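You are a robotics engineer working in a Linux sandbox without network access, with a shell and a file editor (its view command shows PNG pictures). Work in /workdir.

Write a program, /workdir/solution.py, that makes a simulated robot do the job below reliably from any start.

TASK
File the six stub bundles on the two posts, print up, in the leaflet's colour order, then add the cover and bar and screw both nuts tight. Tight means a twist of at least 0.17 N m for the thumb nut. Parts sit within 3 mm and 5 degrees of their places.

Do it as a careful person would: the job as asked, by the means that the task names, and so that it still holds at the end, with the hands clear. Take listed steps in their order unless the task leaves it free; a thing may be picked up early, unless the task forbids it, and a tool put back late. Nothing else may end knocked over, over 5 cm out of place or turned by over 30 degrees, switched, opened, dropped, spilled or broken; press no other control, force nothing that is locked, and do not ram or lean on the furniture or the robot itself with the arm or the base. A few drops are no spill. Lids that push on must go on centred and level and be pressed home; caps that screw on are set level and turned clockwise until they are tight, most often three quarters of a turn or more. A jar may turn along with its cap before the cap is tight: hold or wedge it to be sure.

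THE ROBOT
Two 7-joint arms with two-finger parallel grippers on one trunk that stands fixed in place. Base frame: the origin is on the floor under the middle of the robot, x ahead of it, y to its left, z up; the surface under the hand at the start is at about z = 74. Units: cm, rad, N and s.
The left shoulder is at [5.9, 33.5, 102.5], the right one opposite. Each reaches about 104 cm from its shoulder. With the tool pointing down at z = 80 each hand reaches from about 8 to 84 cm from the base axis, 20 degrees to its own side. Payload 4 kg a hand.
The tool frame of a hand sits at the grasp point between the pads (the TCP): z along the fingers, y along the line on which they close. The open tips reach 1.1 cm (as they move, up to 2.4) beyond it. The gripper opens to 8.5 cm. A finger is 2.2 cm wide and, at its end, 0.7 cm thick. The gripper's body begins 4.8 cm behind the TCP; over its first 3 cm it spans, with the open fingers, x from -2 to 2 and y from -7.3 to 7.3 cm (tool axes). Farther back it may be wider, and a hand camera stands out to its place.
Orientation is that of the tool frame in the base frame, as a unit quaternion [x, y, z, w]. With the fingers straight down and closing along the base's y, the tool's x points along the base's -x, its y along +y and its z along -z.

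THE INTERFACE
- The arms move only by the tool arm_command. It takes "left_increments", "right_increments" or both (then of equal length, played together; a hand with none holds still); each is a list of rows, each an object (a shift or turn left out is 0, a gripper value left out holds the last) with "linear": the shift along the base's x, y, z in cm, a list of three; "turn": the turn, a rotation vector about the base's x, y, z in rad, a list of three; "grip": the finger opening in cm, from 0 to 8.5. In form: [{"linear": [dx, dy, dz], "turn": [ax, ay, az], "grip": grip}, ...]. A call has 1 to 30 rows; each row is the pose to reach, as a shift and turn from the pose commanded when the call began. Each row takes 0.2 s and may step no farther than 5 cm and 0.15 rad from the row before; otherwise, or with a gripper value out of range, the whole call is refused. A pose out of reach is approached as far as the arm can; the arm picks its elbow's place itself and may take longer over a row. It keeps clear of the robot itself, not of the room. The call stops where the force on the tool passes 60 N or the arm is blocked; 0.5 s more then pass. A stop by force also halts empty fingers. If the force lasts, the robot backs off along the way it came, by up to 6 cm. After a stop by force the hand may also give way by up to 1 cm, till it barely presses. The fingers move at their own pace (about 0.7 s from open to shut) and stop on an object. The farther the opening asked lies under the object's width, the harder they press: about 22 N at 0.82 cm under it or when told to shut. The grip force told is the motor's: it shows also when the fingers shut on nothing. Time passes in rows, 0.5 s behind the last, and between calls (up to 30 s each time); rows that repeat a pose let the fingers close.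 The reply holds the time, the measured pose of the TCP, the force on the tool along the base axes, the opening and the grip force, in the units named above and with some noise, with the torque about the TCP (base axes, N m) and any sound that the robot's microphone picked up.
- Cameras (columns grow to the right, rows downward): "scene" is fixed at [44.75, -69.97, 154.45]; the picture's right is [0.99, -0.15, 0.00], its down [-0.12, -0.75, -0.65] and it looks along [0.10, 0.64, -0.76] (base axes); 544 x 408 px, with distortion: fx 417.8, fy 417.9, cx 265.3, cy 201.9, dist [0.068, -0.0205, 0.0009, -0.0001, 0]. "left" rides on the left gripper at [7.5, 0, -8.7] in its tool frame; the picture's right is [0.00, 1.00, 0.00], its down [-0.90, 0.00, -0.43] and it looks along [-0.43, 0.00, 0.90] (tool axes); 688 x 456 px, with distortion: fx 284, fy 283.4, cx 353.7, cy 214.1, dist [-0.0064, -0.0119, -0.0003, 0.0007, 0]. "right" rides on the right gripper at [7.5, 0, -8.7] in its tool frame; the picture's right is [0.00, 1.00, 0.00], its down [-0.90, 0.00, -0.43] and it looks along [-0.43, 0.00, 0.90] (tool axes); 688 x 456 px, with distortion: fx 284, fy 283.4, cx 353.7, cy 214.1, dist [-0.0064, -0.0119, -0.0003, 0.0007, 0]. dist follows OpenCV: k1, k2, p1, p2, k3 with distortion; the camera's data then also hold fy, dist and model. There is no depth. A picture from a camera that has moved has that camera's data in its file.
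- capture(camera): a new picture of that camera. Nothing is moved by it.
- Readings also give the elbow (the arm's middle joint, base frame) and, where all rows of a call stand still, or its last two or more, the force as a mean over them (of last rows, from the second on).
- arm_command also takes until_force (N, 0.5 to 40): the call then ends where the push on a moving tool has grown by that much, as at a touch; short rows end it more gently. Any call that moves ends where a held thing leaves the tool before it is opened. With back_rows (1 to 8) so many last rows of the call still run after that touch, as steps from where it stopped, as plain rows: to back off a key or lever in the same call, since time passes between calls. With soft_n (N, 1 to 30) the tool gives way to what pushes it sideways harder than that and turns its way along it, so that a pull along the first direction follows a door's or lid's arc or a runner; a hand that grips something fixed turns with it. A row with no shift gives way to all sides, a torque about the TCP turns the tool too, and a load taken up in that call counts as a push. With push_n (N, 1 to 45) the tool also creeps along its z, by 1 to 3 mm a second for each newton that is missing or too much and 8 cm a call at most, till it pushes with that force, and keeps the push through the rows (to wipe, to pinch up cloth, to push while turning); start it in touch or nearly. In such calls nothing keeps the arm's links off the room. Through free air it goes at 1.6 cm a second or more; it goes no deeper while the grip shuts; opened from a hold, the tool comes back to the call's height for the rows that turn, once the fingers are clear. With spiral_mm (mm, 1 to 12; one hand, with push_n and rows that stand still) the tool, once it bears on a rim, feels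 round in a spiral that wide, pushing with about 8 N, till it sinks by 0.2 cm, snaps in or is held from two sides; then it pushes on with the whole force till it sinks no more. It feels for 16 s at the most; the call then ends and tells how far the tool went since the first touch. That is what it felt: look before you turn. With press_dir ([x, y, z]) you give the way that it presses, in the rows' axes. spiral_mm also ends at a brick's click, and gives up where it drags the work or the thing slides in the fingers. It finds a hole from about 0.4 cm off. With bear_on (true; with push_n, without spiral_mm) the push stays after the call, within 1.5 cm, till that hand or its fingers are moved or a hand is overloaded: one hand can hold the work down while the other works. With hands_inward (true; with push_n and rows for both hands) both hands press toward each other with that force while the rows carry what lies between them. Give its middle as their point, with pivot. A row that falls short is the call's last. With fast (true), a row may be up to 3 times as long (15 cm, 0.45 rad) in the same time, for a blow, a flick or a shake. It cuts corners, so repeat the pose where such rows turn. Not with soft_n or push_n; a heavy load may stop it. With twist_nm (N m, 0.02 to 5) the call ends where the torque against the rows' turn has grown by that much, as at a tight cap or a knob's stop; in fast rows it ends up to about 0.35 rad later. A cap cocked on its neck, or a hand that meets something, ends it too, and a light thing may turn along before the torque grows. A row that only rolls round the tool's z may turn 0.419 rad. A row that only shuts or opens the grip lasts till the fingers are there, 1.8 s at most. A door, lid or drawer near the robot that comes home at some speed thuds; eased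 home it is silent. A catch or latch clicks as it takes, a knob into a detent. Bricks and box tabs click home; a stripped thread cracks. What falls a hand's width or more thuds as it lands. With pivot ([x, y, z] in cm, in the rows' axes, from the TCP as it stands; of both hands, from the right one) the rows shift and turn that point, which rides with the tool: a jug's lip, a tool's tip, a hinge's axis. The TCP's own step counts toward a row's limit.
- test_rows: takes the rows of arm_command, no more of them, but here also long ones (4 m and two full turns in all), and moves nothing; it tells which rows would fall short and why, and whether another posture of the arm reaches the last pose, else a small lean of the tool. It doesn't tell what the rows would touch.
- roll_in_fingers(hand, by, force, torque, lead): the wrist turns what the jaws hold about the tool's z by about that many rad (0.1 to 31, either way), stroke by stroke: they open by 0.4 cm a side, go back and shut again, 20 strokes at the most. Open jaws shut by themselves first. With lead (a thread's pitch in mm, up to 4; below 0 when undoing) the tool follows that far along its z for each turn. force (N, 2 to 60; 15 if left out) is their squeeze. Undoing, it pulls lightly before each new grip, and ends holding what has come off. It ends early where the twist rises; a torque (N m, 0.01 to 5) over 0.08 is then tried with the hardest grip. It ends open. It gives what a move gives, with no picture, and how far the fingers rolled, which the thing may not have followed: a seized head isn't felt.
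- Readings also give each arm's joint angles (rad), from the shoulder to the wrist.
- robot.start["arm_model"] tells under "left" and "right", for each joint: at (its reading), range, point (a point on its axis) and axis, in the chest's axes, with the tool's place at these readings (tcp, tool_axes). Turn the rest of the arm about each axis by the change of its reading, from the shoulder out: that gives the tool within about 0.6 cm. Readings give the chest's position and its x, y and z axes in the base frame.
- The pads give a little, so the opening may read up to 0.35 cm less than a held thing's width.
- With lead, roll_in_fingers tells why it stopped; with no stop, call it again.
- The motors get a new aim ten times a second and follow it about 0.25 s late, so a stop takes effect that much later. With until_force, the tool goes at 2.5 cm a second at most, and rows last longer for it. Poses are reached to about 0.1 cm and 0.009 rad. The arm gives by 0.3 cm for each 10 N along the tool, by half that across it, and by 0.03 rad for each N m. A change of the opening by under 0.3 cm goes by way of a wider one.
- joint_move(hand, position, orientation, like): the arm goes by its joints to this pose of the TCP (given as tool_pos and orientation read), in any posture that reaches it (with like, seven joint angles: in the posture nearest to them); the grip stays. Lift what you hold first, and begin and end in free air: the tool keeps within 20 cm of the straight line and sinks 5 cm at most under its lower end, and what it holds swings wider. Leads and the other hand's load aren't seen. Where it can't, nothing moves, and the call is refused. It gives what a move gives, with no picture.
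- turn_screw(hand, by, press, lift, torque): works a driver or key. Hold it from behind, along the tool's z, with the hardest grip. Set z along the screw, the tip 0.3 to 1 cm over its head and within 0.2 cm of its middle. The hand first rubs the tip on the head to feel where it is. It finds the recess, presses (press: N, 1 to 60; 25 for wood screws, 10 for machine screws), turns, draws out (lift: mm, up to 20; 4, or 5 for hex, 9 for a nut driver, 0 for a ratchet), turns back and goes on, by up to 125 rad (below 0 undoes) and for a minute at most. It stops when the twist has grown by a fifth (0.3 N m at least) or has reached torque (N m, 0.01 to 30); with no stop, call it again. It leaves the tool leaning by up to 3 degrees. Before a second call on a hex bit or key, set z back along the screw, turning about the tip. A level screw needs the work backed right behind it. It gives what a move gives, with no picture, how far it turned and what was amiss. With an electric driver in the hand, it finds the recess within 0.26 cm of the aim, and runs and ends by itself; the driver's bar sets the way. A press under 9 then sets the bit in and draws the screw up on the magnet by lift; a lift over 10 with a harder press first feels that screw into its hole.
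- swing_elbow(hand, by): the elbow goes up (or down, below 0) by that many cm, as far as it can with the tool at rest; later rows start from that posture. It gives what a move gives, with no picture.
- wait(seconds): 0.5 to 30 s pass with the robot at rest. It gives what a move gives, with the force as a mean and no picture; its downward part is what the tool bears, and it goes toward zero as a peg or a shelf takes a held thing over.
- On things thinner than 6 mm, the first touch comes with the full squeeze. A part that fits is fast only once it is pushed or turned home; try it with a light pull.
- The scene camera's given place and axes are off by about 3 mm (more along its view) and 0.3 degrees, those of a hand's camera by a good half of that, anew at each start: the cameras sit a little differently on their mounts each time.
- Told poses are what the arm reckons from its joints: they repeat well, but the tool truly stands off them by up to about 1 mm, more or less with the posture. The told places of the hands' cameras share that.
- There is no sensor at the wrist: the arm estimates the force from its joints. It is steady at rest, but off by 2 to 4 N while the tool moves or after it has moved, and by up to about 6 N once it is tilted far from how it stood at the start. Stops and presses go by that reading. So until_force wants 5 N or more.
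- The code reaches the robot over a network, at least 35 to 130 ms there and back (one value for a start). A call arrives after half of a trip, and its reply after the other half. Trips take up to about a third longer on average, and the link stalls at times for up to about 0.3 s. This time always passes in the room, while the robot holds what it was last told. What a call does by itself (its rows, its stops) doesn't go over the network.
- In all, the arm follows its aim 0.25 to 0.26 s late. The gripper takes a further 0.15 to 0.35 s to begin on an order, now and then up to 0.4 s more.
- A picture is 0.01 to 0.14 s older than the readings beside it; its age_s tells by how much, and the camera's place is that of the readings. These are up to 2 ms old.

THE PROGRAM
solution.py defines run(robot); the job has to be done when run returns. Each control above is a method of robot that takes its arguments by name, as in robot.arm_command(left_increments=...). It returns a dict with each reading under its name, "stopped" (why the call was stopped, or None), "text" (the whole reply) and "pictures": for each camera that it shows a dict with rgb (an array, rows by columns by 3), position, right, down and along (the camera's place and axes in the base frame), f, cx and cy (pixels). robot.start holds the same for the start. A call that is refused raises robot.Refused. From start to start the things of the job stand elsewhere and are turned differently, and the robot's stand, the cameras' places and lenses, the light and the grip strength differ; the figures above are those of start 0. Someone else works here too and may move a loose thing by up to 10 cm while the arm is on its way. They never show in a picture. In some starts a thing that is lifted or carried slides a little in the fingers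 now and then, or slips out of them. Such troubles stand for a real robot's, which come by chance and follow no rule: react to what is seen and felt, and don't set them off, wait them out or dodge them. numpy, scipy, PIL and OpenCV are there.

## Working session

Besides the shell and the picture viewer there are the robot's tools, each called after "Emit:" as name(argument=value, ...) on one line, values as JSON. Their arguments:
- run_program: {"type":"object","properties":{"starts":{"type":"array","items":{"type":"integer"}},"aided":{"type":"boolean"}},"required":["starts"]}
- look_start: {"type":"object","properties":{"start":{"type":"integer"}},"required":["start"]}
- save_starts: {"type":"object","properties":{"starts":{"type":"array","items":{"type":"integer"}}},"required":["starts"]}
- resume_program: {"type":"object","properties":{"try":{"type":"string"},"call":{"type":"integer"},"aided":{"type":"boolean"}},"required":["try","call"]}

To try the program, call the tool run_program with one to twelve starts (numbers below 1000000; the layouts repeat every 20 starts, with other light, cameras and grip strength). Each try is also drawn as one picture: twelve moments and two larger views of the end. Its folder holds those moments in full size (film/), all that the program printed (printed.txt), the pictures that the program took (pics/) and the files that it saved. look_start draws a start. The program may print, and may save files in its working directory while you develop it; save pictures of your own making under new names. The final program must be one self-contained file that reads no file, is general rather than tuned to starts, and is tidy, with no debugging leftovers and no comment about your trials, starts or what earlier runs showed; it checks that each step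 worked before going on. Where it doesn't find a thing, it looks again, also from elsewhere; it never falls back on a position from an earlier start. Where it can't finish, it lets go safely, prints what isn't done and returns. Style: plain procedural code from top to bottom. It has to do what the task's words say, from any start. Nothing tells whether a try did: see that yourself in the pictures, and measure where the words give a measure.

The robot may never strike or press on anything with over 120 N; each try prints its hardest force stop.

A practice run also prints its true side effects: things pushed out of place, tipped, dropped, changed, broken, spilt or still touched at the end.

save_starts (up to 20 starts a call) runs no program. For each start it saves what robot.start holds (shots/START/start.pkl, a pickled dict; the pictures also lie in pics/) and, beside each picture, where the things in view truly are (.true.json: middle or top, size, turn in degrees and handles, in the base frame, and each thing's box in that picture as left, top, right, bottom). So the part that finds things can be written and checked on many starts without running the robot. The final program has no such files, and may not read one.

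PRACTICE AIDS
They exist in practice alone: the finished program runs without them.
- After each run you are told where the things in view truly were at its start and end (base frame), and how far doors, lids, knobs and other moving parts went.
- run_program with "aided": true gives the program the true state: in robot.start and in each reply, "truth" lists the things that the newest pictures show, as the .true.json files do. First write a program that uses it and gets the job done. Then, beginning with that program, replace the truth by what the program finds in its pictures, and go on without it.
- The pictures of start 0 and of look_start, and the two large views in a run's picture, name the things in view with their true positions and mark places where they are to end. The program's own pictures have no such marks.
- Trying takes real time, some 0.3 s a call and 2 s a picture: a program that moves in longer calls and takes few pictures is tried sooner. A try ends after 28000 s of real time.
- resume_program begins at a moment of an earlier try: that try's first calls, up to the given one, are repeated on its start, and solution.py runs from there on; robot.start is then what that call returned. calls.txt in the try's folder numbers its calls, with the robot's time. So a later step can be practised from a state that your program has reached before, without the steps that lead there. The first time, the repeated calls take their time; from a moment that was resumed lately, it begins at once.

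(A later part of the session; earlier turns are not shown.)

Emit:
run_program(starts=[9,2,3,0,16,7,13,19], aided=true)

```text
start 9: the program ran to its end; ended at 119 s after 62 calls; force stops 0; side effects: none; picture: runs/009_start9/film.png
truly, at the start (base frame, cm): two-post bill file middle [70.0, -12.6, 78.4], turned -80.0 degrees; blue stub bundle middle [44.6, -45.1, 74.4], turned 179.0 degrees; yellow stub bundle middle [49.8, -13.7, 74.4], turned 158.0 degrees; orange stub bundle middle [70.3, -43.5, 74.4], turned -80.0 degrees; green stub bundle middle [71.7, 31.1, 74.4], turned 144.0 degrees; pink stub bundle middle [64.8, 7.3, 74.4], turned -84.0 degrees; purple stub bundle middle [60.1, -37.2, 74.4], turned -95.0 degrees; red file cover middle [82.2, 11.1, 75.3], turned -123.0 degrees; clamp bar middle [88.1, 7.2, 75.4], turned -123.0 degrees; thumb nut middle [52.8, -28.4, 74.7], turned 33.0 degrees; thumb nut middle [56.5, -23.8, 74.7], turned 176.0 degrees
truly, at the end (base frame, cm): two-post bill file middle [70.0, -12.6, 78.4], turned -80.0 degrees; blue stub bundle middle [41.7, -45.1, 74.4], turned 179.0 degrees; yellow stub bundle middle [47.1, -12.5, 74.4], turned 158.0 degrees; orange stub bundle middle [70.3, -43.5, 74.4], turned -80.0 degrees; green stub bundle middle [71.7, 31.1, 74.4], turned 144.0 degrees; pink stub bundle middle [64.8, 7.3, 74.4], turned -84.0 degrees; purple stub bundle middle [60.1, -37.2, 74.4], turned -95.0 degrees; red file cover middle [54.0, -0.6, 74.1], turned -91.0 degrees; clamp bar middle [62.3, -23.0, 74.2], turned -90.0 degrees; thumb nut middle [55.2, -26.7, 74.7], turned 33.0 degrees; thumb nut middle [56.5, -23.8, 74.7], turned 176.0 degrees
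thing left the tool; the commanded pose is now the measured one 
[46 92s] TROUBLE stopped in row 3 (left hand): the held thing left the tool; the commanded pose is now the measured one
    . 47 recover>rise l [53.73, -0.97, 86.07] w0.18 g0 F[-0.7, 1.1, 2.9] Tz-0.03 q7=-0.30 93.0s  
    . 48 park>rise l [53.73, -0.94, 86.59] w0.18 g0 F[-1.3, 1.6, 2.9] Tz-0.02 q7=-0.30 94.0s  
    . 49 park>travel l [36.02, 49.06, 102.41] w0.18 g0 F[-1.1, 0.5, 2.4] Tz-0.01 q7=-0.10 97.5s  
[49 98s] DRAG bar [-0. -3.  0.] lean [ 0. -0.  0.]
[50 98s]    TRUTH clamp bar [62.1, -20.1, 74.2] -90.0 0 [74.0, 74.5]
    . 51 drag>travel r [62.0, -19.86, 78.86] w0.18 g0 F[0.7, -0.2, 0.0] Tz0.04 q7=-0.12 100.8s  
    . 52 <lambda>>drag r [62.07, -19.89, 76.93] w0.18 g0 F[-0.6, -1.6, 1.6] Tz0.08 q7=-0.11 103.3s stopped in row 10 (right hand): touch; the commanded pose now lies on the row's line, as far along as the tool got 
    . 53 <lambda>>drag r [62.29, -22.9, 76.9] w0.00 g25 F[0.2, 0.1, 10.1] Tz-0.09 q7=-0.06 105.4s  
    . 54 drag>rise r [62.23, -23.01, 79.05] w0.18 g0 F[1.7, 0.2, 6.4] Tz-0.12 q7=-0.07 106.5s stopped in row 3 (right hand): the held thing left the tool; the commanded pose is now the measured one 
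[54 106s] TROUBLE stopped in row 3 (right hand): the held thing left the tool; the commanded pose is now the measured one
    . 55 recover>rise r [61.86, -23.03, 85.94] w0.18 g0 F[-0.6, -0.1, -0.4] Tz0.04 q7=-0.08 107.7s  
[55 108s] DRAG first nut [2.52 1.63 0.  ] lean [ 0. -0.  0.]
[56 108s]    TRUTH cover rest [84.5, 9.6, 74.6] -123.0 0 [74.0, 75.2]
    . 57 drag>travel r [52.81, -28.35, 79.8] w0.18 g0 F[0.4, 0.1, -0.2] Tz0.01 q7=0.02 109.3s  
    . 58 <lambda>>drag r [52.94, -28.44, 77.81] w0.00 g0 F[0.9, 0.1, 0.6] Tz-0.04 q7=0.03 111.9s stopped in row 10 (right hand): touch; the commanded pose now lies on the row's line, as far along as the tool got 
    . 59 <lambda>>drag r [55.51, -26.75, 77.8] w0.00 g1 F[-0.5, 0.4, 9.7] Tz0.08 q7=0.00 114.2s  
    . 60 drag>rise r [55.38, -26.82, 79.56] w0.18 g0 F[1.1, -0.2, 0.6] Tz-0.05 q7=-0.00 115.3s stopped in row 3 (right hand): the held thing left the tool; the commanded pose is now the measured one 
[60 115s] TROUBLE stopped in row 3 (right hand): the held thing left the tool; the commanded pose is now the measured one
    . 61 recover>rise r [55.16, -26.9, 86.4] w0.18 g0 F[0.6, 1.2, -0.1] Tz0.05 q7=-0.02 116.7s  
    . 62 park>travel r [35.93, -49.02, 102.37] w0.18 g0 F[0.4, 0.4, -0.1] Tz-0.12 q7=0.04 119.2s  
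[62 119s] END

start 2: the program ran to its end; ended at 45 s after 22 calls; force stops 0; side effects: none; picture: runs/009_start2/film.png
truly, at the start (base frame, cm): two-post bill file middle [51.3, -29.3, 78.4], turned 2.0 degrees; blue stub bundle middle [65.8, -47.3, 74.4], turned 163.0 degrees; yellow stub bundle middle [55.9, 23.3, 74.4], turned 54.0 degrees; orange stub bundle middle [76.3, -32.8, 74.4], turned 70.0 degrees; green stub bundle middle [73.4, 28.7, 74.4], turned 148.0 degrees; pink stub bundle middle [42.8, 3.3, 74.4], turned 153.0 degrees; purple stub bundle middle [70.8, -10.1, 74.4], turned -81.0 degrees; red file cover middle [79.1, 11.9, 75.3], turned -90.0 degrees; clamp bar middle [86.2, 11.9, 75.4], turned -90.0 degrees; thumb nut middle [53.6, -14.5, 74.7], turned -86.0 degrees; thumb nut middle [74.4, -21.0, 74.7], turned -79.0 degrees; cover rest middle [81.9, 11.9, 74.6], turned -90.0 degrees
truly, at the end (base frame, cm): two-post bill file middle [51.3, -29.3, 78.4], turned 2.0 degrees; blue stub bundle middle [65.8, -47.3, 74.4], turned 163.0 degrees; yellow stub bundle middle [55.9, 23.3, 74.4], turned 54.0 degrees; orange stub bundle middle [76.3, -32.8, 74.4], turned 70.0 degrees; green stub bundle middle [73.4, 28.7, 74.4], turned 148.0 degrees; purple stub bundle middle [70.8, -10.1, 74.4], turned -81.0 degrees; red file cover middle [58.0, 0.3, 74.1], turned -90.0 degrees; clamp bar middle [83.8, 11.6, 75.4], turned -90.0 degrees; thumb nut middle [53.6, -14.5, 74.7], turned -86.0 degrees; thumb nut middle [74.4, -21.0, 74.7], turned -79.0 degrees
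reen', 'pink', 'purple'])
[3 5s] grasp cover left [79.03 16.21 76.52] lean [-6.88 -3.42  0.  ] yaw 90 0.8s
    . 4 park>travel r [36.03, -49.11, 102.45] w8.51 g0 F[-0.6, 0.6, 1.1] Tz-0.06 q7=1.71 13.5s  
    . 5 approach>travel l [78.69, 16.9, 82.44] w7.11 g0 F[0.8, 1.2, 0.4] Tz-0.04 q7=1.35 17.3s  
[6 17s] fit_part cover (79.01 11.86 75.90 y-89.9 t0.0) b0.99 moved 0.41 TRUE red fi [79.1, 11.9] top75.5 y-90.0 t0
[6 17s] grasp cover left [78.93 16.22 76.47] lean [-3.43 -3.44  0.  ] yaw 90 0.5s
    . 7 pick_up>travel l [78.84, 16.24, 77.72] w7.11 g0 F[0.6, 0.2, 0.9] Tz0.09 q7=1.31 19.2s  
    . 8 <lambda>>pick_up l [78.96, 16.26, 76.51] w7.11 g0 F[-1.2, 0.4, 1.0] Tz0.11 q7=1.31 20.8s  
    . 9 pick_up>set_grip l [78.96, 16.25, 76.52] w5.81 g20 F[0.3, 0.1, 0.0] Tz0.13 q7=1.31 22.1s  
[10 22s] fit_load cover held [ 4.63 -0.07  0.88] [ -4.06   5.83 179.53] (79.02 11.80 75.95 y-89.6 t0.5) TRUE red fi [79.1, 11.9] top75.6 y-90.0 t0
    . 11 <lambda>>pick_up l [78.95, 16.25, 80.04] w5.81 g20 F[0.9, 1.1, -0.3] Tz0.07 q7=1.31 23.6s  
    . 12 put_down>travel l [57.92, 4.69, 78.17] w5.81 g20 F[-0.4, 1.7, 0.1] Tz0.06 q7=0.86 26.6s  
    . 13 <lambda>>put_down l [57.94, 4.65, 76.07] w5.81 g20 F[-0.1, 1.1, 0.9] Tz0.09 q7=0.86 28.8s stopped in row 8 (left hand): touch; the commanded pose now lies on the row's line, as far along as the tool got 
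    . 14 let_go>set_grip l [57.94, 4.65, 76.07] w7.11 g0 F[0.0, 1.3, 0.1] Tz0.08 q7=0.86 29.9s  
    . 15 <lambda>>put_down l [57.95, 4.87, 80.05] w7.11 g0 F[1.4, -1.0, -0.3] Tz0.03 q7=0.87 31.1s  
[15 31s] DRAG bar [-5.  0.  0.] lean [ -4.55 -17.29   0.  ]
[16 31s]    TRUTH clamp bar [86.2, 11.9, 75.4] -90.0 0 [75.2, 75.7]
[16 31s]    TRUTH cover rest [81.9, 11.9, 74.6] -90.0 0 [74.0, 75.2]
    . 17 drag>travel l [85.7, 11.24, 80.31] w0.30 g0 F[-1.9, -0.2, -0.3] Tz-0.03 q7=-0.22 34.7s  
    . 18 <lambda>>drag l [86.25, 11.33, 78.43] w0.30 g0 F[-1.0, 2.2, -0.7] Tz-0.03 q7=-0.26 37.8s stopped in row 11 (left hand): touch; the commanded pose now lies on the row's line, as far along as the tool got 
    . 19 <lambda>>drag l [81.48, 11.27, 77.75] w0.30 g0 F[-0.5, 1.7, 4.8] Tz0.01 q7=-0.17 40.0s  
    . 20 drag>rise l [81.26, 11.3, 86.45] w0.30 g0 F[-1.0, 2.6, -1.0] Tz-0.01 q7=-0.19 41.1s  
[21 41s]    TRUTH clamp bar [83.8, 11.6, 75.4] -90.0 0 [75.2, 75.7]
[21 41s]    TRUTH cover rest [81.7, 11.8, 74.6] -90.0 0 [74.0, 75.2]
    . 22 park>travel l [35.99, 48.99, 102.44] w0.30 g0 F[-0.3, -0.4, -0.9] Tz0.05 q7=-0.11 44.9s  
[22 45s] END

start 3: the program ran to its end; ended at 131 s after 72 calls; force stops 0; side effects: none; picture: runs/009_start3/film.png
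truly, at the start (base frame, cm): two-post bill file middle [41.0, 14.6, 78.4], turned -171.0 degrees; blue stub bundle middle [43.4, -36.0, 74.4], turned 14.0 degrees; yellow stub bundle middle [71.8, 33.7, 74.4], turned -170.0 degrees; orange stub bundle middle [66.8, -18.9, 74.4], turned -36.0 degrees; green stub bundle middle [54.5, 34.2, 74.4], turned -79.0 degrees; pink stub bundle middle [44.9, -4.2, 74.4], turned -11.0 degrees; purple stub bundle middle [45.8, -16.4, 74.4], turned -152.0 degrees; red file cover middle [66.2, 16.4, 75.3], turned -81.0 degrees; clamp bar middle [73.2, 17.5, 75.4], turned -81.0 degrees; thumb nut middle [58.2, 8.8, 74.7], turned -89.0 degrees; thumb nut middle [63.0, -40.7, 74.7], turned 135.0 degrees; cover rest middle [69.0, 16.9, 74.6], turned -81.0 degrees
truly, at the end (base frame, cm): two-post bill file middle [41.0, 14.6, 78.4], turned -171.0 degrees; blue stub bundle middle [40.9, -42.6, 74.4], turned 19.0 degrees; orange stub bundle middle [66.8, -18.9, 74.4], turned -36.0 degrees; green stub bundle middle [54.5, 34.2, 74.4], turned -79.0 degrees; pink stub bundle middle [44.9, -4.2, 74.4], turned -11.0 degrees; purple stub bundle middle [45.8, -16.4, 74.4], turned -152.0 degrees; red file cover middle [40.1, 26.1, 74.1], turned 0.0 degrees; clamp bar middle [73.2, 17.5, 75.4], turned -81.0 degrees; thumb nut middle [63.0, -40.7, 74.7], turned 135.0 degrees
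over held [-0.27 -0.11  1.57] [ -0.01   0.12 179.99] (66.80 16.41 75.41 y-80.7 t0.1) TRUE red fi [66.5, 16.5] top75.5 y-81.0 t0
    . 49 <lambda>>pick_up l [66.57, 16.38, 80.57] w5.81 g23 F[0.2, -1.3, -2.1] Tz0.00 q7=0.78 84.5s  
    . 50 turn_over>rise l [66.54, 16.31, 86.58] w5.81 g22 F[-0.9, -1.2, -2.0] Tz-0.04 q7=0.82 85.7s  
    . 51 turn_over>travel l [49.95, 5.05, 101.99] w5.81 g22 F[0.1, -0.1, -2.5] Tz0.04 q7=-0.75 88.8s  
    . 52 turn_over>travel l [50.06, -0.01, 102.04] w5.81 g22 F[2.1, 1.0, -1.3] Tz-0.24 q7=0.55 92.0s  
    . 53 turn_over>travel r [46.81, -9.22, 101.81] w8.51 g0 F[-1.1, -1.5, 1.3] Tz-0.05 q7=1.23 96.5s  
    . 55 turn_over>travel r [46.73, -3.18, 101.98] w8.51 g0 F[-1.2, -1.4, 0.4] Tz-0.23 q7=1.23 97.9s  
    . 56 turn_over>set_grip r [46.75, -3.23, 102.04] w5.81 g23 F[-1.7, -1.5, 4.0] Tz-0.33 q7=1.23 100.0s  
[57 100s]    TRUTH red file cover [49.8, -1.7, 102.0] 0.0 90 [99.1, 104.9]
    . 58 turn_over>set_grip l [49.97, -0.04, 102.03] w8.51 g0 F[2.7, 0.5, 1.1] Tz-0.37 q7=0.56 101.5s  
    . 59 turn_over>travel l [49.93, 7.93, 102.0] w8.51 g0 F[1.4, 1.2, -0.1] Tz-0.25 q7=0.51 102.9s  
    . 60 park>travel l [35.99, 49.0, 102.53] w8.51 g0 F[-1.1, -1.0, -0.9] Tz0.28 q7=0.27 106.2s  
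[61 106s] fit_load cover held [2.97 0.08 1.76] [ 0.32  0.11 -0.11] (49.71 -1.52 101.78 y-179.7 t90.4) TRUE red fi [49.8, -1.7] top104.8 y0.0 t90
    . 62 turn_over>travel r [50.03, -4.99, 101.96] w5.81 g22 F[0.7, 0.5, -1.3] Tz0.02 q7=-0.36 110.0s  
    . 63 put_down>travel r [37.01, 26.09, 79.32] w5.81 g23 F[-0.2, 0.8, -0.2] Tz-0.14 q7=-0.91 114.2s  
    . 64 turn_over>put_down r [37.04, 26.07, 75.98] w5.81 g23 F[0.0, 0.1, 1.0] Tz-0.09 q7=-0.89 117.1s stopped in row 10 (right hand): touch; the commanded pose now lies on the row's line, as far along as the tool got 
    . 65 let_go>set_grip r [37.05, 26.08, 75.97] w7.11 g0 F[0.4, 0.5, 0.8] Tz-0.12 q7=-0.89 118.4s  
    . 66 turn_over>put_down r [37.15, 26.03, 79.9] w7.11 g0 F[0.6, 0.4, -0.9] Tz-0.08 q7=-0.90 119.4s  
    . 67 turn_over>rise r [37.18, 26.0, 86.59] w7.11 g0 F[0.6, 0.0, -1.6] Tz-0.02 q7=-0.92 120.7s  
[68 121s]    TRUTH red file cover [40.1, 26.1, 74.1] 0.0 180 [74.0, 74.3]
    . 69 park>travel r [35.97, -49.0, 102.51] w7.11 g0 F[0.9, 0.5, 0.1] Tz-0.02 q7=-0.68 125.3s  
    . 70 look_from_above>travel l [37.28, 27.27, 86.26] w8.51 g0 F[0.0, -1.0, -0.1] Tz0.11 q7=-0.31 127.7s  
    . 72 park>travel l [36.06, 49.06, 102.49] w8.51 g0 F[0.5, 0.4, -0.6] Tz-0.08 q7=-0.43 130.8s  
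[72 131s] END

start 0: the program crashed; ended at 249 s after 178 calls; force stops 0; side effects: none; picture: runs/009_start0/film.png
truly, at the start (base frame, cm): two-post bill file middle [45.7, 3.1, 78.4], turned -161.0 degrees; blue stub bundle middle [71.0, -33.0, 74.4], turned 55.0 degrees; yellow stub bundle middle [62.5, 14.0, 74.4], turned -92.0 degrees; orange stub bundle middle [67.6, -3.7, 74.4], turned -120.0 degrees; green stub bundle middle [49.3, 31.9, 74.4], turned -165.0 degrees; pink stub bundle middle [45.5, 17.7, 74.4], turned 13.0 degrees; purple stub bundle middle [46.7, -33.9, 74.4], turned 32.0 degrees; red file cover middle [77.8, 19.4, 75.3], turned -117.0 degrees; clamp bar middle [84.1, 16.1, 75.4], turned -117.0 degrees; thumb nut middle [76.9, 5.0, 74.7], turned -15.0 degrees; thumb nut middle [55.8, -9.2, 74.7], turned 117.0 degrees
truly, at the end (base frame, cm): two-post bill file middle [45.7, 3.1, 78.4], turned -161.0 degrees; blue stub bundle middle [45.7, 3.2, 75.8], turned -161.0 degrees; yellow stub bundle middle [45.7, 3.2, 76.7], turned -161.0 degrees; orange stub bundle middle [45.8, 3.1, 77.6], turned -161.0 degrees; green stub bundle middle [44.7, -5.2, 74.4], turned -159.0 degrees; pink stub bundle middle [57.3, -6.2, 75.4], turned 8.0 degrees; purple stub bundle middle [44.4, 9.6, 75.2], turned 19.0 degrees; red file cover middle [64.2, 17.9, 74.1], turned -118.0 degrees; clamp bar middle [56.8, 4.3, 74.8], turned -93.0 degrees; thumb nut middle [58.9, 5.1, 74.7], turned -148.0 degrees; thumb nut middle [55.8, -9.0, 74.8], turned 116.0 degrees; cover rest middle [80.3, 18.1, 74.6], turned -117.0 degrees; filing leaflet middle [94.3, -13.8, 87.3], turned -87.0 degrees
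0) b1.00 moved 0.12 TRUE thumb  [76.9, 5.0] top75.4 y-15.0 t0
[164 232s] grasp first nut left [76.93  4.88 76.61] lean [-1.78 -6.64  0.  ] yaw 165 0.0s
    . 165 pick_up>travel l [76.59, 4.95, 78.99] w3.72 g0 F[-0.8, -0.8, 0.5] Tz-0.02 q7=-0.13 232.9s  
    . 166 one>pick_up l [76.95, 4.83, 76.38] w3.76 g0 F[-0.6, -0.2, 2.5] Tz-0.11 q7=-0.13 236.0s stopped in row 12 (left hand): touch; the commanded pose now lies on the row's line, as far along as the tool got 
    . 167 one>pick_up l [76.95, 4.96, 76.63] w3.72 g0 F[0.2, 0.2, 0.0] Tz-0.06 q7=-0.12 236.9s  
    . 168 pick_up>set_grip l [76.93, 4.96, 76.59] w2.49 g19 F[0.4, 0.4, -0.3] Tz-0.11 q7=-0.12 238.1s  
[169 238s] fit_load first nut held [-0.26 -0.19  1.14] [-10.86  -0.05 179.36] (76.89 4.79 75.47 y-15.0 t0.2) TRUE thumb  [76.8, 5.0] top75.4 y-15.0 t1
    . 170 one>pick_up l [76.89, 4.93, 80.1] w2.49 g18 F[-0.5, 0.9, 0.2] Tz-0.15 q7=-0.12 239.6s  
    . 171 one>rise l [76.82, 4.94, 86.86] w2.49 g18 F[0.2, -0.7, 2.3] Tz-0.04 q7=-0.12 241.6s  
    . 172 one>travel l [62.14, 3.82, 86.86] w2.49 g18 F[0.2, 0.9, 1.4] Tz-0.15 q7=-0.27 244.4s  
    . 173 let_go>set_grip l [62.15, 3.82, 86.89] w3.80 g0 F[0.2, 0.8, 1.1] Tz-0.11 q7=-0.27 245.4s  
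[173 245s] DROPPED first nut (62.12 4.02 85.70 y-15.0 t2.3)
    . 174 one>travel l [59.21, 4.8, 97.47] w8.47 g0 F[0.8, -0.3, -0.1] Tz-0.03 q7=-0.24 247.3s  
    . 176 one>travel l [70.72, 1.74, 93.37] w8.47 g0 F[-1.4, -2.5, 0.5] Tz-0.13 q7=-0.18 249.0s  
[178 249s]    TRUTH thumb nut [58.9, 5.1, 74.7] -148.0 0 [74.0, 75.4]
[178 249s]    TRUTH thumb nut [55.8, -9.0, 74.8] 116.0 10 [73.8, 75.8]
[178 249s] no grasp second nut 1.2s
Traceback (most recent call last):
  File "solution.py", line 1456, in run
    _run(robot)
    ~~~~^^^^^^^
  File "solution.py", line 1574, in _run
    attempt(one)
    ~~~~~~~^^^^^
  File "solution.py", line 1534, in attempt
    try: f()
         ~^^
  File "solution.py", line 1555, in one
    load = pick_up(job, name); hand = load["hand"]
  File "solution.py", line 1092, in pick_up
    hand, grasp = approach(job, name)
                  ~~~~~~~~^^^^^^^^^^^
  File "solution.py", line 1072, in approach
    hand, grasp = choose_grasp(job, name, job["things"][name])
    ^^^^^^^^^^^
TypeError: cannot unpack non-iterable NoneType object

start 16: the program crashed; ended at 264 s after 178 calls; force stops 0; side effects: none; picture: runs/009_start16/film.png
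truly, at the start (base frame, cm): two-post bill file middle [48.3, -14.7, 78.4], turned 55.0 degrees; blue stub bundle middle [51.1, -43.3, 74.4], turned 85.0 degrees; yellow stub bundle middle [61.3, 13.0, 74.4], turned -101.0 degrees; orange stub bundle middle [75.6, -33.5, 74.4], turned -67.0 degrees; green stub bundle middle [60.2, 37.4, 74.4], turned 179.0 degrees; pink stub bundle middle [42.3, 7.0, 74.4], turned -151.0 degrees; purple stub bundle middle [66.3, -8.5, 74.4], turned -117.0 degrees; red file cover middle [71.0, 19.9, 75.3], turned -93.0 degrees; clamp bar middle [78.1, 19.5, 75.4], turned -93.0 degrees; thumb nut middle [62.8, -24.2, 74.7], turned -136.0 degrees; thumb nut middle [58.2, -35.6, 74.7], turned -118.0 degrees; cover rest middle [73.8, 19.8, 74.6], turned -93.0 degrees
truly, at the end (base frame, cm): two-post bill file middle [48.3, -14.7, 78.4], turned 55.0 degrees; blue stub bundle middle [48.3, -14.6, 75.8], turned 55.0 degrees; yellow stub bundle middle [48.3, -14.6, 76.7], turned 56.0 degrees; orange stub bundle middle [48.2, -14.7, 77.6], turned 55.0 degrees; green stub bundle middle [40.8, -11.0, 76.9], turned 172.0 degrees; pink stub bundle middle [60.1, -34.2, 75.6], turned -152.0 degrees; purple stub bundle middle [53.7, -17.8, 75.3], turned -125.0 degrees; red file cover middle [60.1, 3.9, 74.1], turned -93.0 degrees; clamp bar middle [57.0, -6.1, 74.2], turned -24.0 degrees; thumb nut middle [59.9, -22.0, 74.7], turned -163.0 degrees; filing leaflet middle [95.3, -6.7, 87.3], turned -93.0 degrees; cover rest middle [73.9, 19.8, 74.6], turned -93.0 degrees
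t first nut (62.77 -24.13 75.38 y-136.0 t0.0) b1.00 moved 0.08 TRUE thumb  [62.8, -24.2] top75.4 y-136.0 t0
[164 247s] grasp first nut right [ 62.77 -24.13  76.49] lean [ 0. -0.  0.] yaw -166 0.1s
    . 165 pick_up>travel r [62.83, -24.13, 78.87] w3.80 g0 F[0.5, -1.0, 0.7] Tz-0.03 q7=-0.04 248.6s  
    . 166 one>pick_up r [62.78, -24.1, 76.32] w3.80 g0 F[-0.7, -0.8, -0.6] Tz0.23 q7=-0.04 251.5s stopped in row 11 (right hand): touch; the commanded pose now lies on the row's line, as far along as the tool got 
    . 167 one>pick_up r [62.84, -24.22, 76.57] w3.80 g0 F[0.4, -0.1, -0.9] Tz0.11 q7=-0.04 252.3s  
    . 168 pick_up>set_grip r [62.75, -24.18, 76.57] w2.31 g35 F[0.1, 0.1, -1.3] Tz0.04 q7=-0.04 254.8s  
[169 255s] fit_load first nut held [0.04 0.04 1.1 ] [  0.08  -0.15 -30.34] (62.79 -24.12 75.44 y-135.9 t0.2) TRUE thumb  [62.8, -24.2] top75.4 y-142.0 t1
    . 170 one>pick_up r [62.7, -24.22, 80.09] w2.31 g35 F[-0.7, -0.1, -1.4] Tz-0.15 q7=-0.04 256.2s  
    . 171 one>rise r [62.69, -24.22, 86.86] w2.31 g35 F[-1.4, 0.1, 0.8] Tz-0.03 q7=-0.02 257.4s  
    . 172 one>travel r [59.91, -21.97, 86.88] w2.31 g35 F[-0.7, 1.9, 0.5] Tz0.04 q7=-0.07 258.6s  
    . 173 let_go>set_grip r [59.92, -21.97, 86.89] w3.80 g0 F[-0.4, 1.7, 0.8] Tz0.02 q7=-0.07 259.8s  
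[173 260s] DROPPED first nut (59.96 -21.99 85.78 y-136.0 t0.1)
    . 174 one>travel r [57.05, -22.65, 97.36] w8.53 g0 F[-0.3, 0.5, 1.1] Tz0.13 q7=-0.05 261.7s  
    . 176 one>travel r [68.68, -19.93, 93.38] w8.53 g0 F[0.0, 1.5, 1.3] Tz-0.07 q7=-0.03 263.4s  
[178 263s]    TRUTH thumb nut [59.9, -22.0, 74.7] -163.0 0 [74.0, 75.4]
[178 263s] no grasp second nut 0.8s
Traceback (most recent call last):
  File "solution.py", line 1456, in run
    _run(robot)
    ~~~~^^^^^^^
  File "solution.py", line 1574, in _run
    attempt(one)
    ~~~~~~~^^^^^
  File "solution.py", line 1534, in attempt
    try: f()
         ~^^
  File "solution.py", line 1555, in one
    load = pick_up(job, name); hand = load["hand"]
  File "solution.py", line 1092, in pick_up
    hand, grasp = approach(job, name)
                  ~~~~~~~~^^^^^^^^^^^
  File "solution.py", line 1072, in approach
    hand, grasp = choose_grasp(job, name, job["things"][name])
    ^^^^^^^^^^^
TypeError: cannot unpack non-iterable NoneType object

start 7: the program crashed; ended at 245 s after 184 calls; force stops 0; side effects: none; picture: runs/009_start7/film.png
truly, at the start (base frame, cm): two-post bill file middle [61.5, -5.6, 78.4], turned -81.0 degrees; blue stub bundle middle [41.0, -38.1, 74.4], turned 6.0 degrees; yellow stub bundle middle [61.2, 13.8, 74.4], turned -81.0 degrees; orange stub bundle middle [48.6, -1.9, 74.4], turned -97.0 degrees; green stub bundle middle [70.3, 39.8, 74.4], turned 52.0 degrees; pink stub bundle middle [41.2, 32.6, 74.4], turned 3.0 degrees; purple stub bundle middle [37.7, -20.5, 74.4], turned 4.0 degrees; red file cover middle [72.1, 22.1, 75.3], turned -98.0 degrees; clamp bar middle [79.1, 21.1, 75.4], turned -98.0 degrees; thumb nut middle [51.7, -22.3, 74.7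], turned -142.0 degrees; thumb nut middle [61.2, -19.1, 74.7], turned -61.0 degrees; cover rest middle [74.8, 21.7, 74.6], turned -98.0 degrees
truly, at the end (base frame, cm): two-post bill file middle [61.5, -5.6, 78.4], turned -81.0 degrees; blue stub bundle middle [61.6, -5.5, 75.8], turned -82.0 degrees; yellow stub bundle middle [61.5, -5.7, 76.7], turned -82.0 degrees; orange stub bundle middle [61.5, -5.7, 77.6], turned -82.0 degrees; green stub bundle middle [69.5, -7.7, 75.3], turned 78.0 degrees; pink stub bundle middle [62.2, -18.1, 75.7], turned -5.0 degrees; purple stub bundle middle [54.2, -10.0, 76.8], turned 9.0 degrees; red file cover middle [60.1, 16.1, 74.2], turned -98.0 degrees; clamp bar middle [59.0, 7.4, 74.5], turned -174.0 degrees; thumb nut middle [45.9, -19.6, 74.7], turned 38.0 degrees; filing leaflet middle [91.9, -12.4, 87.3], turned -79.0 degrees
d 0.13 TRUE thumb  [51.7, -22.3] top75.4 y-142.0 t0
[170 228s] grasp first nut left [ 51.66 -22.22  76.49] lean [ 0. -0.  0.] yaw 128 0.1s
    . 171 pick_up>travel l [51.64, -22.22, 78.84] w3.80 g0 F[-0.6, 1.7, 0.9] Tz0.04 q7=0.00 230.0s  
    . 172 one>pick_up l [51.72, -22.22, 76.3] w3.80 g0 F[0.0, 0.6, 1.4] Tz0.02 q7=0.00 233.0s stopped in row 11 (left hand): touch; the commanded pose now lies on the row's line, as far along as the tool got 
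    . 173 one>pick_up l [51.65, -22.18, 76.56] w3.80 g0 F[-0.3, 0.6, 0.2] Tz0.10 q7=0.00 233.8s  
    . 174 pick_up>set_grip l [51.65, -22.18, 76.55] w2.48 g26 F[-0.5, 0.8, 0.2] Tz0.08 q7=0.00 235.5s  
[175 236s] fit_load first nut held [0.22 0.12 1.09] [  0.24  -0.24 -89.93] (51.70 -22.16 75.46 y-142.1 t0.3) TRUE thumb  [51.8, -22.3] top75.4 y-142.0 t0
    . 176 one>pick_up l [51.54, -22.18, 80.07] w2.48 g26 F[-0.2, 0.7, -0.1] Tz-0.05 q7=0.00 236.9s  
    . 177 one>rise l [51.55, -22.12, 86.87] w2.48 g26 F[-0.5, 1.2, -0.8] Tz0.11 q7=0.01 238.0s  
    . 178 one>travel l [47.95, -17.72, 86.81] w2.48 g27 F[0.1, 0.8, 0.5] Tz0.03 q7=-0.02 239.6s  
    . 179 let_go>set_grip l [47.95, -17.73, 86.8] w3.76 g0 F[0.2, 1.2, 1.1] Tz0.06 q7=-0.02 240.8s  
[179 241s] DROPPED first nut (47.99 -17.98 85.72 y-142.0 t0.3)
    . 180 one>travel l [46.15, -15.64, 97.44] w8.48 g0 F[-0.7, -0.1, 0.0] Tz0.16 q7=-0.02 242.7s  
    . 182 one>travel l [53.35, -24.75, 93.38] w8.48 g0 F[-0.6, 0.2, -1.7] Tz0.05 q7=0.01 244.4s  
[184 244s]    TRUTH thumb nut [45.9, -19.6, 74.7] 38.0 180 [74.0, 75.4]
[184 244s]    TRUTH thumb nut [61.2, -19.2, 74.8] -62.0 10 [73.9, 75.7]
[184 244s] no grasp second nut 0.9s
Traceback (most recent call last):
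  File "solution.py", line 1456, in run
    _run(robot)
    ~~~~^^^^^^^
  File "solution.py", line 1574, in _run
    attempt(one)
    ~~~~~~~^^^^^
  File "solution.py", line 1534, in attempt
    try: f()
         ~^^
  File "solution.py", line 1555, in one
    load = pick_up(job, name); hand = load["hand"]
  File "solution.py", line 1092, in pick_up
    hand, grasp = approach(job, name)
                  ~~~~~~~~^^^^^^^^^^^
  File "solution.py", line 1072, in approach
    hand, grasp = choose_grasp(job, name, job["things"][name])
    ^^^^^^^^^^^
TypeError: cannot unpack non-iterable NoneType object

start 13: the program crashed; ended at 324 s after 231 calls; force stops 0; side effects: none; picture: runs/009_start13/film.png
truly, at the start (base frame, cm): two-post bill file middle [63.9, 3.2, 78.4], turned -118.0 degrees; blue stub bundle middle [50.3, -29.5, 74.4], turned -42.0 degrees; yellow stub bundle middle [64.0, 24.9, 74.4], turned -95.0 degrees; orange stub bundle middle [70.8, -24.1, 74.4], turned -90.0 degrees; green stub bundle middle [58.2, 37.2, 74.4], turned -180.0 degrees; pink stub bundle middle [45.4, 20.5, 74.4], turned -87.0 degrees; purple stub bundle middle [47.4, -3.0, 74.4], turned 89.0 degrees; red file cover middle [73.2, 26.4, 75.3], turned -83.0 degrees; clamp bar middle [80.3, 27.3, 75.4], turned -83.0 degrees; thumb nut middle [57.7, -18.2, 74.7], turned -88.0 degrees; thumb nut middle [62.2, -29.0, 74.7], turned -163.0 degrees; cover rest middle [76.0, 26.8, 74.6], turned -83.0 degrees
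truly, at the end (base frame, cm): two-post bill file middle [63.9, 3.2, 78.4], turned -118.0 degrees; blue stub bundle middle [63.8, 3.3, 75.8], turned -118.0 degrees; yellow stub bundle middle [63.8, 3.3, 76.7], turned -118.0 degrees; orange stub bundle middle [63.8, 3.3, 77.6], turned -118.0 degrees; green stub bundle middle [69.1, -4.5, 75.3], turned -143.0 degrees; pink stub bundle middle [66.0, -26.8, 75.1], turned -95.0 degrees; purple stub bundle middle [51.3, 3.0, 74.4], turned 89.0 degrees; red file cover middle [62.2, 25.9, 74.1], turned -83.0 degrees; clamp bar middle [71.4, 10.3, 75.5], turned -110.0 degrees; thumb nut middle [62.6, -17.4, 74.7], turned -85.0 degrees; thumb nut middle [62.0, -29.0, 74.8], turned -164.0 degrees; filing leaflet middle [92.7, -3.0, 87.3], turned -88.0 degrees
umb  [57.7, -18.2] top75.4 y-88.0 t0
[217 306s] grasp first nut left [ 57.73 -18.09  76.56] lean [-2.92 -1.82  0.  ] yaw 122 0.2s
    . 218 pick_up>travel l [57.68, -17.89, 79.0] w3.72 g0 F[-0.2, 1.5, -0.2] Tz-0.07 q7=0.18 308.1s  
    . 219 one>pick_up l [57.76, -18.04, 76.31] w3.72 g1 F[-0.1, 0.9, 0.6] Tz0.08 q7=0.18 311.3s stopped in row 12 (left hand): touch; the commanded pose now lies on the row's line, as far along as the tool got 
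    . 220 one>pick_up l [57.69, -18.13, 76.5] w3.72 g0 F[-1.1, 1.1, -1.9] Tz-0.06 q7=0.18 312.1s  
    . 221 pick_up>set_grip l [57.77, -18.14, 76.59] w2.32 g40 F[-1.0, 1.2, -1.1] Tz0.02 q7=0.18 313.8s  
[222 314s] fit_load first nut held [-0.09  0.17  1.17] [   4.78   -1.31 -149.73] (57.85 -17.98 75.38 y-88.0 t0.1) TRUE thumb  [57.8, -18.2] top75.4 y-81.0 t1
    . 223 one>pick_up l [57.76, -18.12, 80.1] w2.32 g40 F[-0.8, 1.1, -0.8] Tz0.05 q7=0.18 315.1s  
    . 224 one>rise l [57.77, -18.25, 87.08] w2.32 g40 F[-0.4, 1.3, -1.6] Tz-0.12 q7=0.20 317.0s  
    . 225 one>travel l [60.2, -11.98, 87.08] w2.32 g39 F[-0.3, 0.9, -2.9] Tz-0.08 q7=0.26 318.5s  
    . 226 let_go>set_grip l [60.2, -11.98, 87.08] w3.80 g0 F[-0.4, 1.6, -2.4] Tz-0.05 q7=0.26 319.6s  
[226 320s] DROPPED first nut (60.05 -12.06 85.91 y-88.0 t0.1)
    . 227 one>travel l [58.47, -9.52, 97.3] w8.52 g0 F[-0.9, 1.3, -0.2] Tz-0.04 q7=0.29 322.2s  
    . 229 one>travel l [64.44, -19.29, 93.35] w8.52 g0 F[-0.3, 0.5, -0.3] Tz-0.03 q7=0.25 323.9s  
[231 324s]    TRUTH thumb nut [62.6, -17.4, 74.7] -85.0 0 [74.0, 75.4]
[231 324s]    TRUTH thumb nut [62.0, -29.0, 74.8] -164.0 13 [73.8, 75.9]
[231 324s] no grasp second nut 0.8s
Traceback (most recent call last):
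  File "solution.py", line 1456, in run
    _run(robot)
    ~~~~^^^^^^^
  File "solution.py", line 1574, in _run
    attempt(one)
    ~~~~~~~^^^^^
  File "solution.py", line 1534, in attempt
    try: f()
         ~^^
  File "solution.py", line 1555, in one
    load = pick_up(job, name); hand = load["hand"]
  File "solution.py", line 1092, in pick_up
    hand, grasp = approach(job, name)
                  ~~~~~~~~^^^^^^^^^^^
  File "solution.py", line 1072, in approach
    hand, grasp = choose_grasp(job, name, job["things"][name])
    ^^^^^^^^^^^
TypeError: cannot unpack non-iterable NoneType object

start 19: the program ran to its end; ended at 289 s after 183 calls; force stops 0; side effects: none; picture: runs/009_start19/film.png
truly, at the start (base frame, cm): two-post bill file middle [61.4, -8.2, 78.4], turned -93.0 degrees; blue stub bundle middle [62.5, -43.4, 74.4], turned 82.0 degrees; yellow stub bundle middle [82.0, 25.3, 74.4], turned 55.0 degrees; orange stub bundle middle [61.4, -29.1, 74.4], turned -4.0 degrees; green stub bundle middle [49.9, 34.6, 74.4], turned 88.0 degrees; pink stub bundle middle [78.5, -12.4, 74.4], turned -90.0 degrees; purple stub bundle middle [44.3, -2.0, 74.4], turned 71.0 degrees; red file cover middle [59.0, 20.0, 75.3], turned -92.0 degrees; clamp bar middle [66.1, 19.8, 75.4], turned -92.0 degrees; thumb nut middle [63.3, 6.3, 74.7], turned 26.0 degrees; thumb nut middle [40.2, -34.7, 74.7], turned 123.0 degrees; cover rest middle [61.8, 19.9, 74.6], turned -92.0 degrees
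truly, at the end (base frame, cm): two-post bill file middle [61.4, -8.2, 78.4], turned -93.0 degrees; blue stub bundle middle [61.5, -8.2, 75.8], turned -93.0 degrees; yellow stub bundle middle [61.3, -8.1, 76.7], turned -93.0 degrees; orange stub bundle middle [61.4, -8.2, 77.6], turned -92.0 degrees; green stub bundle middle [66.9, -7.5, 75.6], turned 87.0 degrees; pink stub bundle middle [79.4, -12.4, 74.4], turned -90.0 degrees; purple stub bundle middle [45.1, -2.3, 74.4], turned 67.0 degrees; red file cover middle [47.9, 18.1, 74.1], turned -92.0 degrees; clamp bar middle [60.9, 3.8, 76.4], turned -89.0 degrees; thumb nut middle [63.3, 6.3, 74.7], turned 26.0 degrees; thumb nut middle [64.6, -21.5, 74.7], turned -53.0 degrees
[0.9, -0.8, 1.6] Tz0.08 q7=-0.83 257.8s  
    . 164 one>pick_up l [63.19, 6.33, 77.3] w3.82 g1 F[-1.4, -0.4, 3.5] Tz0.10 q7=-0.82 260.1s stopped in row 8 (left hand): touch; the commanded pose now lies on the row's line, as far along as the tool got 
[164 260s] TROUBLE a finger came down on something
    . 165 recover>rise l [63.11, 6.32, 86.64] w3.82 g0 F[-1.2, 0.1, 1.5] Tz0.15 q7=-0.83 261.4s  
[165 261s] grasp second nut right [ 40.2  -34.7   76.49] lean [ 0. -0.  0.] yaw -177 0.1s
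    . 166 park>travel l [36.0, 48.99, 102.45] w3.82 g0 F[-2.2, -2.4, 0.0] Tz0.19 q7=-0.76 264.9s  
    . 167 approach>travel r [40.13, -34.7, 82.51] w6.01 g0 F[-1.0, -0.8, 0.2] Tz0.08 q7=0.24 267.0s  
[168 267s] fit_part second nut (40.13 -34.82 75.36 y123.0 t0.0) b0.98 moved 0.14 TRUE thumb  [40.2, -34.7] top75.4 y123.0 t0
[168 267s] grasp second nut right [ 40.13 -34.82  76.49] lean [ 0. -0.  0.] yaw -177 0.1s
    . 169 pick_up>travel r [40.12, -34.79, 78.88] w3.82 g0 F[-0.5, -0.9, 0.0] Tz0.03 q7=0.28 268.9s  
    . 170 one>pick_up r [40.14, -34.8, 76.26] w3.82 g0 F[-0.7, 0.3, 1.7] Tz0.00 q7=0.29 271.8s stopped in row 11 (right hand): touch; the commanded pose now lies on the row's line, as far along as the tool got 
    . 171 one>pick_up r [40.12, -34.8, 76.48] w3.82 g0 F[-0.9, -0.6, -0.5] Tz-0.02 q7=0.29 272.7s  
    . 172 pick_up>set_grip r [40.13, -34.8, 76.47] w2.41 g32 F[-0.8, -0.4, -0.2] Tz-0.06 q7=0.29 274.4s  
[173 274s] fit_load second nut held [-0.04 -0.06  1.05] [-0.07 -0.11 59.98] (40.13 -34.90 75.40 y123.1 t0.1) TRUE thumb  [40.2, -34.8] top75.4 y122.0 t0
    . 174 one>pick_up r [40.07, -34.81, 80.0] w2.41 g32 F[-0.2, 0.5, -1.7] Tz-0.07 q7=0.27 275.9s  
    . 175 one>rise r [40.09, -34.86, 86.82] w2.41 g31 F[-0.6, -0.4, 0.0] Tz-0.04 q7=0.22 277.3s  
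    . 176 one>travel r [64.03, -17.4, 86.85] w2.41 g32 F[-1.4, 0.0, -1.6] Tz-0.08 q7=-0.13 279.6s  
    . 177 let_go>set_grip r [64.01, -17.42, 86.85] w3.74 g0 F[-1.1, -0.1, -1.4] Tz-0.02 q7=-0.13 281.2s  
[177 281s] DROPPED second nut (63.99 -17.35 85.80 y123.0 t0.0)
    . 178 one>travel r [60.94, -17.53, 97.4] w8.50 g0 F[-0.6, -0.3, -1.1] Tz0.05 q7=-0.15 282.8s  
    . 180 one>travel r [72.98, -16.9, 93.33] w8.50 g0 F[-1.1, -1.3, 0.1] Tz0.04 q7=-0.15 284.7s  
[182 285s]    TRUTH thumb nut [63.3, 6.3, 74.7] 26.0 0 [74.0, 75.4]
[182 285s]    TRUTH thumb nut [64.6, -21.5, 74.7] -53.0 180 [74.0, 75.4]
    . 183 park>travel r [36.01, -48.99, 102.44] w8.50 g0 F[-0.6, -0.4, -0.2] Tz0.06 q7=-0.08 288.5s  
[183 288s] END
```

```bash
cd /workdir; for s in 9 3 0 16 7 13 19; do echo "== $s"; grep -E "TRUTH|DROPPED|TROUBLE|DRAG|trying" runs/009_start$s/printed.txt | grep -v "cover rest" | cut -c1-130; done; grep -E "^    \. (3[0-9]|2[0-9]) " runs/009_start9/printed.txt | cut -c1-150
```

```text
== 9
[28 59s] DRAG blue [-3.    0.05  0.  ] lean [ 0. -0.  0.]
[29 59s]    TRUTH blue stub bundle [44.6, -45.1, 74.4] 179.0 0 [74.0, 74.9]
[33 69s] TROUBLE stopped in row 3 (right hand): the held thing left the tool; the commanded pose is now the measured one
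[34 70s] DRAG yellow [-2.78  1.12  0.  ] lean [ 0. -0.  0.]
[35 70s]    TRUTH yellow stub bundle [49.8, -13.7, 74.4] 158.0 0 [74.0, 74.9]
[39 78s] TROUBLE stopped in row 3 (right hand): the held thing left the tool; the commanded pose is now the measured one
[41 82s] DRAG cover [-0. -3.  0.] lean [ 0. -0.  0.]
[42 82s]    TRUTH red file cover [54.0, 1.9, 74.1] -90.0 0 [74.0, 74.3]
[46 92s] TROUBLE stopped in row 3 (left hand): the held thing left the tool; the commanded pose is now the measured one
[49 98s] DRAG bar [-0. -3.  0.] lean [ 0. -0.  0.]
[50 98s]    TRUTH clamp bar [62.1, -20.1, 74.2] -90.0 0 [74.0, 74.5]
[54 106s] TROUBLE stopped in row 3 (right hand): the held thing left the tool; the commanded pose is now the measured one
[55 108s] DRAG first nut [2.52 1.63 0.  ] lean [ 0. -0.  0.]
[60 115s] TROUBLE stopped in row 3 (right hand): the held thing left the tool; the commanded pose is now the measured one
== 3
[8 18s] TROUBLE a finger came down on something
[28 50s]    TRUTH yellow stub bundle [49.7, -1.5, 102.0] -180.0 90 [99.2, 104.8]
[39 70s]    TRUTH yellow stub bundle [66.1, 0.1, 74.4] -180.0 180 [74.0, 74.9]
[57 100s]    TRUTH red file cover [49.8, -1.7, 102.0] 0.0 90 [99.1, 104.9]
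[68 121s]    TRUTH red file cover [40.1, 26.1, 74.1] 0.0 180 [74.0, 74.3]
== 0
[93 144s] DROPPED green (43.57 -0.86 85.44 y-165.6 t0.2)
[98 147s]    TRUTH green stub bundle [44.7, -5.2, 74.4] -160.0 180 [74.0, 74.9]
[109 161s] DROPPED pink (57.22 -6.98 85.50 y13.4 t0.1)
[114 165s]    TRUTH pink stub bundle [57.3, -6.2, 75.4] 8.0 10 [74.0, 76.9]
[126 185s] DROPPED purple (45.72 8.25 85.61 y31.9 t0.3)
[131 188s]    TRUTH purple stub bundle [44.4, 9.6, 75.2] 19.0 16 [74.0, 76.4]
[142 207s] DROPPED cover (63.98 18.02 85.31 y-117.2 t2.6)
[147 210s]    TRUTH red file cover [64.2, 17.9, 74.1] -118.0 0 [74.0, 74.3]
[157 225s] DROPPED bar (52.10 4.37 85.53 y-117.0 t2.3)
[162 228s]    TRUTH clamp bar [56.8, 4.3, 74.8] -93.0 90 [74.0, 75.6]
[173 245s] DROPPED first nut (62.12 4.02 85.70 y-15.0 t2.3)
[178 249s]    TRUTH thumb nut [58.9, 5.1, 74.7] -148.0 0 [74.0, 75.4]
[178 249s]    TRUTH thumb nut [55.8, -9.0, 74.8] 116.0 10 [73.8, 75.8]
== 16
[91 150s] DROPPED green (43.55 -12.77 85.53 y178.7 t0.1)
[96 153s]    TRUTH green stub bundle [40.9, -11.0, 76.9] 172.0 18 [74.0, 79.7]
[107 170s] DROPPED pink (59.33 -33.49 85.46 y-149.0 t24.5)
[112 174s]    TRUTH pink stub bundle [60.1, -34.2, 75.6] -152.0 8 [74.0, 77.2]
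[124 195s] DROPPED purple (52.52 -17.49 85.41 y-117.7 t0.6)
[129 198s]    TRUTH purple stub bundle [53.7, -17.8, 75.3] -125.0 17 [74.0, 76.5]
[141 220s] DROPPED cover (59.99 3.97 85.17 y-93.3 t0.2)
[146 223s]    TRUTH red file cover [60.1, 3.9, 74.1] -93.0 0 [74.0, 74.3]
[156 237s] DROPPED bar (52.84 -7.24 84.92 y-93.2 t2.9)
[161 240s]    TRUTH clamp bar [57.0, -6.1, 74.2] -24.0 180 [74.0, 74.5]
[173 260s] DROPPED first nut (59.96 -21.99 85.78 y-136.0 t0.1)
[178 263s]    TRUTH thumb nut [59.9, -22.0, 74.7] -163.0 0 [74.0, 75.4]
== 7
[101 150s] DROPPED green (66.94 -5.85 85.47 y52.2 t1.9)
[106 154s]    TRUTH green stub bundle [69.5, -7.7, 75.3] 79.0 10 [74.0, 76.6]
[117 171s] DROPPED pink (62.74 -17.09 85.53 y3.1 t7.3)
[122 174s]    TRUTH pink stub bundle [62.2, -18.1, 75.7] -5.0 10 [74.0, 77.4]
[133 189s] DROPPED purple (58.31 -8.48 85.47 y4.2 t0.3)
[138 192s]    TRUTH purple stub bundle [54.2, -10.0, 76.8] 9.0 19 [74.0, 79.7]
[148 207s] DROPPED cover (59.99 16.01 85.17 y-98.4 t0.7)
[153 210s]    TRUTH red file cover [60.1, 16.1, 74.1] -98.0 0 [74.0, 74.3]
[163 223s] DROPPED bar (60.47 3.02 85.01 y-98.4 t1.5)
[168 226s]    TRUTH clamp bar [59.0, 7.4, 74.5] -174.0 165 [74.0, 74.9]
[179 241s] DROPPED first nut (47.99 -17.98 85.72 y-142.0 t0.3)
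[184 244s]    TRUTH thumb nut [45.9, -19.6, 74.7] 38.0 180 [74.0, 75.4]
[184 244s]    TRUTH thumb nut [61.2, -19.2, 74.8] -62.0 10 [73.9, 75.7]
== 13
yellow: it jammed on the posts; trying again
orange: it slid in the fingers; trying again
[159 238s] DROPPED green (66.31 -2.06 85.56 y-179.2 t0.1)
[164 241s]    TRUTH green stub bundle [69.1, -4.5, 75.3] -143.0 8 [74.0, 76.5]
[175 259s] DROPPED pink (63.32 -26.84 85.46 y-88.2 t20.5)
[180 263s]    TRUTH pink stub bundle [66.0, -26.8, 75.1] -95.0 14 [74.0, 76.2]
[184 270s] TROUBLE a finger came down on something
[195 284s] DROPPED cover (62.00 26.00 85.23 y-82.7 t0.0)
[200 287s]    TRUTH red file cover [62.2, 25.9, 74.1] -83.0 0 [74.0, 74.3]
[210 300s] DROPPED bar (69.20 8.32 84.98 y-82.8 t0.5)
[215 304s]    TRUTH clamp bar [71.4, 10.3, 75.5] -110.0 13 [74.0, 77.0]
[226 320s] DROPPED first nut (60.05 -12.06 85.91 y-88.0 t0.1)
[231 324s]    TRUTH thumb nut [62.6, -17.4, 74.7] -85.0 0 [74.0, 75.4]
[231 324s]    TRUTH thumb nut [62.0, -29.0, 74.8] -164.0 13 [73.8, 75.9]
== 19
[104 172s] DROPPED green (66.64 -7.26 85.43 y88.2 t3.2)
[109 176s]    TRUTH green stub bundle [66.9, -7.5, 75.6] 87.0 25 [74.0, 77.2]
[117 194s] TROUBLE the fingers did not close on it
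[127 209s] TROUBLE it left the fingers
[140 232s] DROPPED cover (47.94 17.99 85.13 y-91.8 t0.4)
[145 235s]    TRUTH red file cover [47.9, 18.1, 74.1] -92.0 0 [74.0, 74.3]
[155 249s] DROPPED bar (61.45 -0.20 84.84 y-91.8 t0.1)
[160 252s]    TRUTH clamp bar [60.9, 3.8, 76.4] -89.0 23 [74.0, 78.9]
[164 260s] TROUBLE a finger came down on something
[177 281s] DROPPED second nut (63.99 -17.35 85.80 y123.0 t0.0)
[182 285s]    TRUTH thumb nut [63.3, 6.3, 74.7] 26.0 0 [74.0, 75.4]
[182 285s]    TRUTH thumb nut [64.6, -21.5, 74.7] -53.0 180 [74.0, 75.4]
    . 20 pick_up>travel r [86.93, 5.95, 78.42] w2.89 g0 F[1.5, 2.0, 1.7] Tz0.10 q7=0.93 44.2s  
    . 21 <lambda>>pick_up r [87.53, 6.71, 77.42] w2.89 g0 F[0.0, 2.4, 0.9] Tz-0.08 q7=0.89 45.8s  
    . 22 pick_up>set_grip r [87.55, 6.71, 77.37] w1.63 g25 F[0.1, 1.4, 0.7] Tz-0.03 q7=0.89 47.0s  
    . 24 <lambda>>pick_up r [87.51, 6.66, 80.68] w1.63 g25 F[-0.5, 1.4, -0.1] Tz0.03 q7=0.86 48.5s  
    . 25 put_down>travel r [61.98, -20.79, 79.44] w1.63 g25 F[-0.4, 0.9, -0.1] Tz0.01 q7=1.78 53.8s  
    . 26 <lambda>>put_down r [62.03, -20.78, 76.57] w1.63 g25 F[0.3, 0.9, 1.0] Tz0.13 q7=1.80 56.4s stopped in row 10 (right hand): touch; the command
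    . 27 let_go>set_grip r [61.94, -20.85, 76.58] w2.92 g0 F[0.5, 0.3, 1.0] Tz0.08 q7=1.80 57.6s  
    . 28 <lambda>>put_down r [61.89, -23.6, 79.55] w2.92 g0 F[0.9, 0.5, 0.3] Tz0.12 q7=1.81 58.7s  
    . 30 drag>travel r [44.59, -45.11, 79.34] w0.22 g0 F[0.6, -0.2, -0.9] Tz0.01 q7=0.46 63.1s  
    . 31 <lambda>>drag r [44.63, -45.13, 77.34] w0.22 g0 F[-0.2, 1.0, 0.8] Tz0.05 q7=0.47 65.6s stopped in row 10 (right hand): touch; the commanded p
    . 32 <lambda>>drag r [41.94, -45.06, 77.29] w0.00 g25 F[3.5, 0.4, 8.5] Tz0.01 q7=0.48 67.7s  
    . 33 drag>rise r [41.67, -44.98, 79.3] w0.18 g0 F[1.2, 0.1, 0.5] Tz0.02 q7=0.47 68.8s stopped in row 3 (right hand): the held thing left the tool;
    . 34 recover>rise r [41.44, -45.03, 86.35] w0.18 g0 F[-0.1, 0.6, -0.8] Tz-0.01 q7=0.43 70.0s  
    . 36 drag>travel r [49.66, -13.64, 79.14] w0.18 g0 F[1.8, 1.1, -0.8] Tz-0.05 q7=-0.29 72.8s  
    . 37 <lambda>>drag r [49.74, -13.75, 77.32] w0.18 g0 F[-0.6, 0.1, -0.5] Tz0.02 q7=-0.28 75.0s stopped in row 8 (right hand): touch; the commanded 
    . 38 <lambda>>drag r [47.02, -12.48, 77.3] w0.00 g25 F[0.3, -0.6, 6.7] Tz0.07 q7=-0.32 76.9s  
    . 39 drag>rise r [47.23, -12.47, 79.58] w0.18 g0 F[3.2, 2.6, 5.3] Tz-0.08 q7=-0.32 78.0s stopped in row 3 (right hand): the held thing left the to
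```

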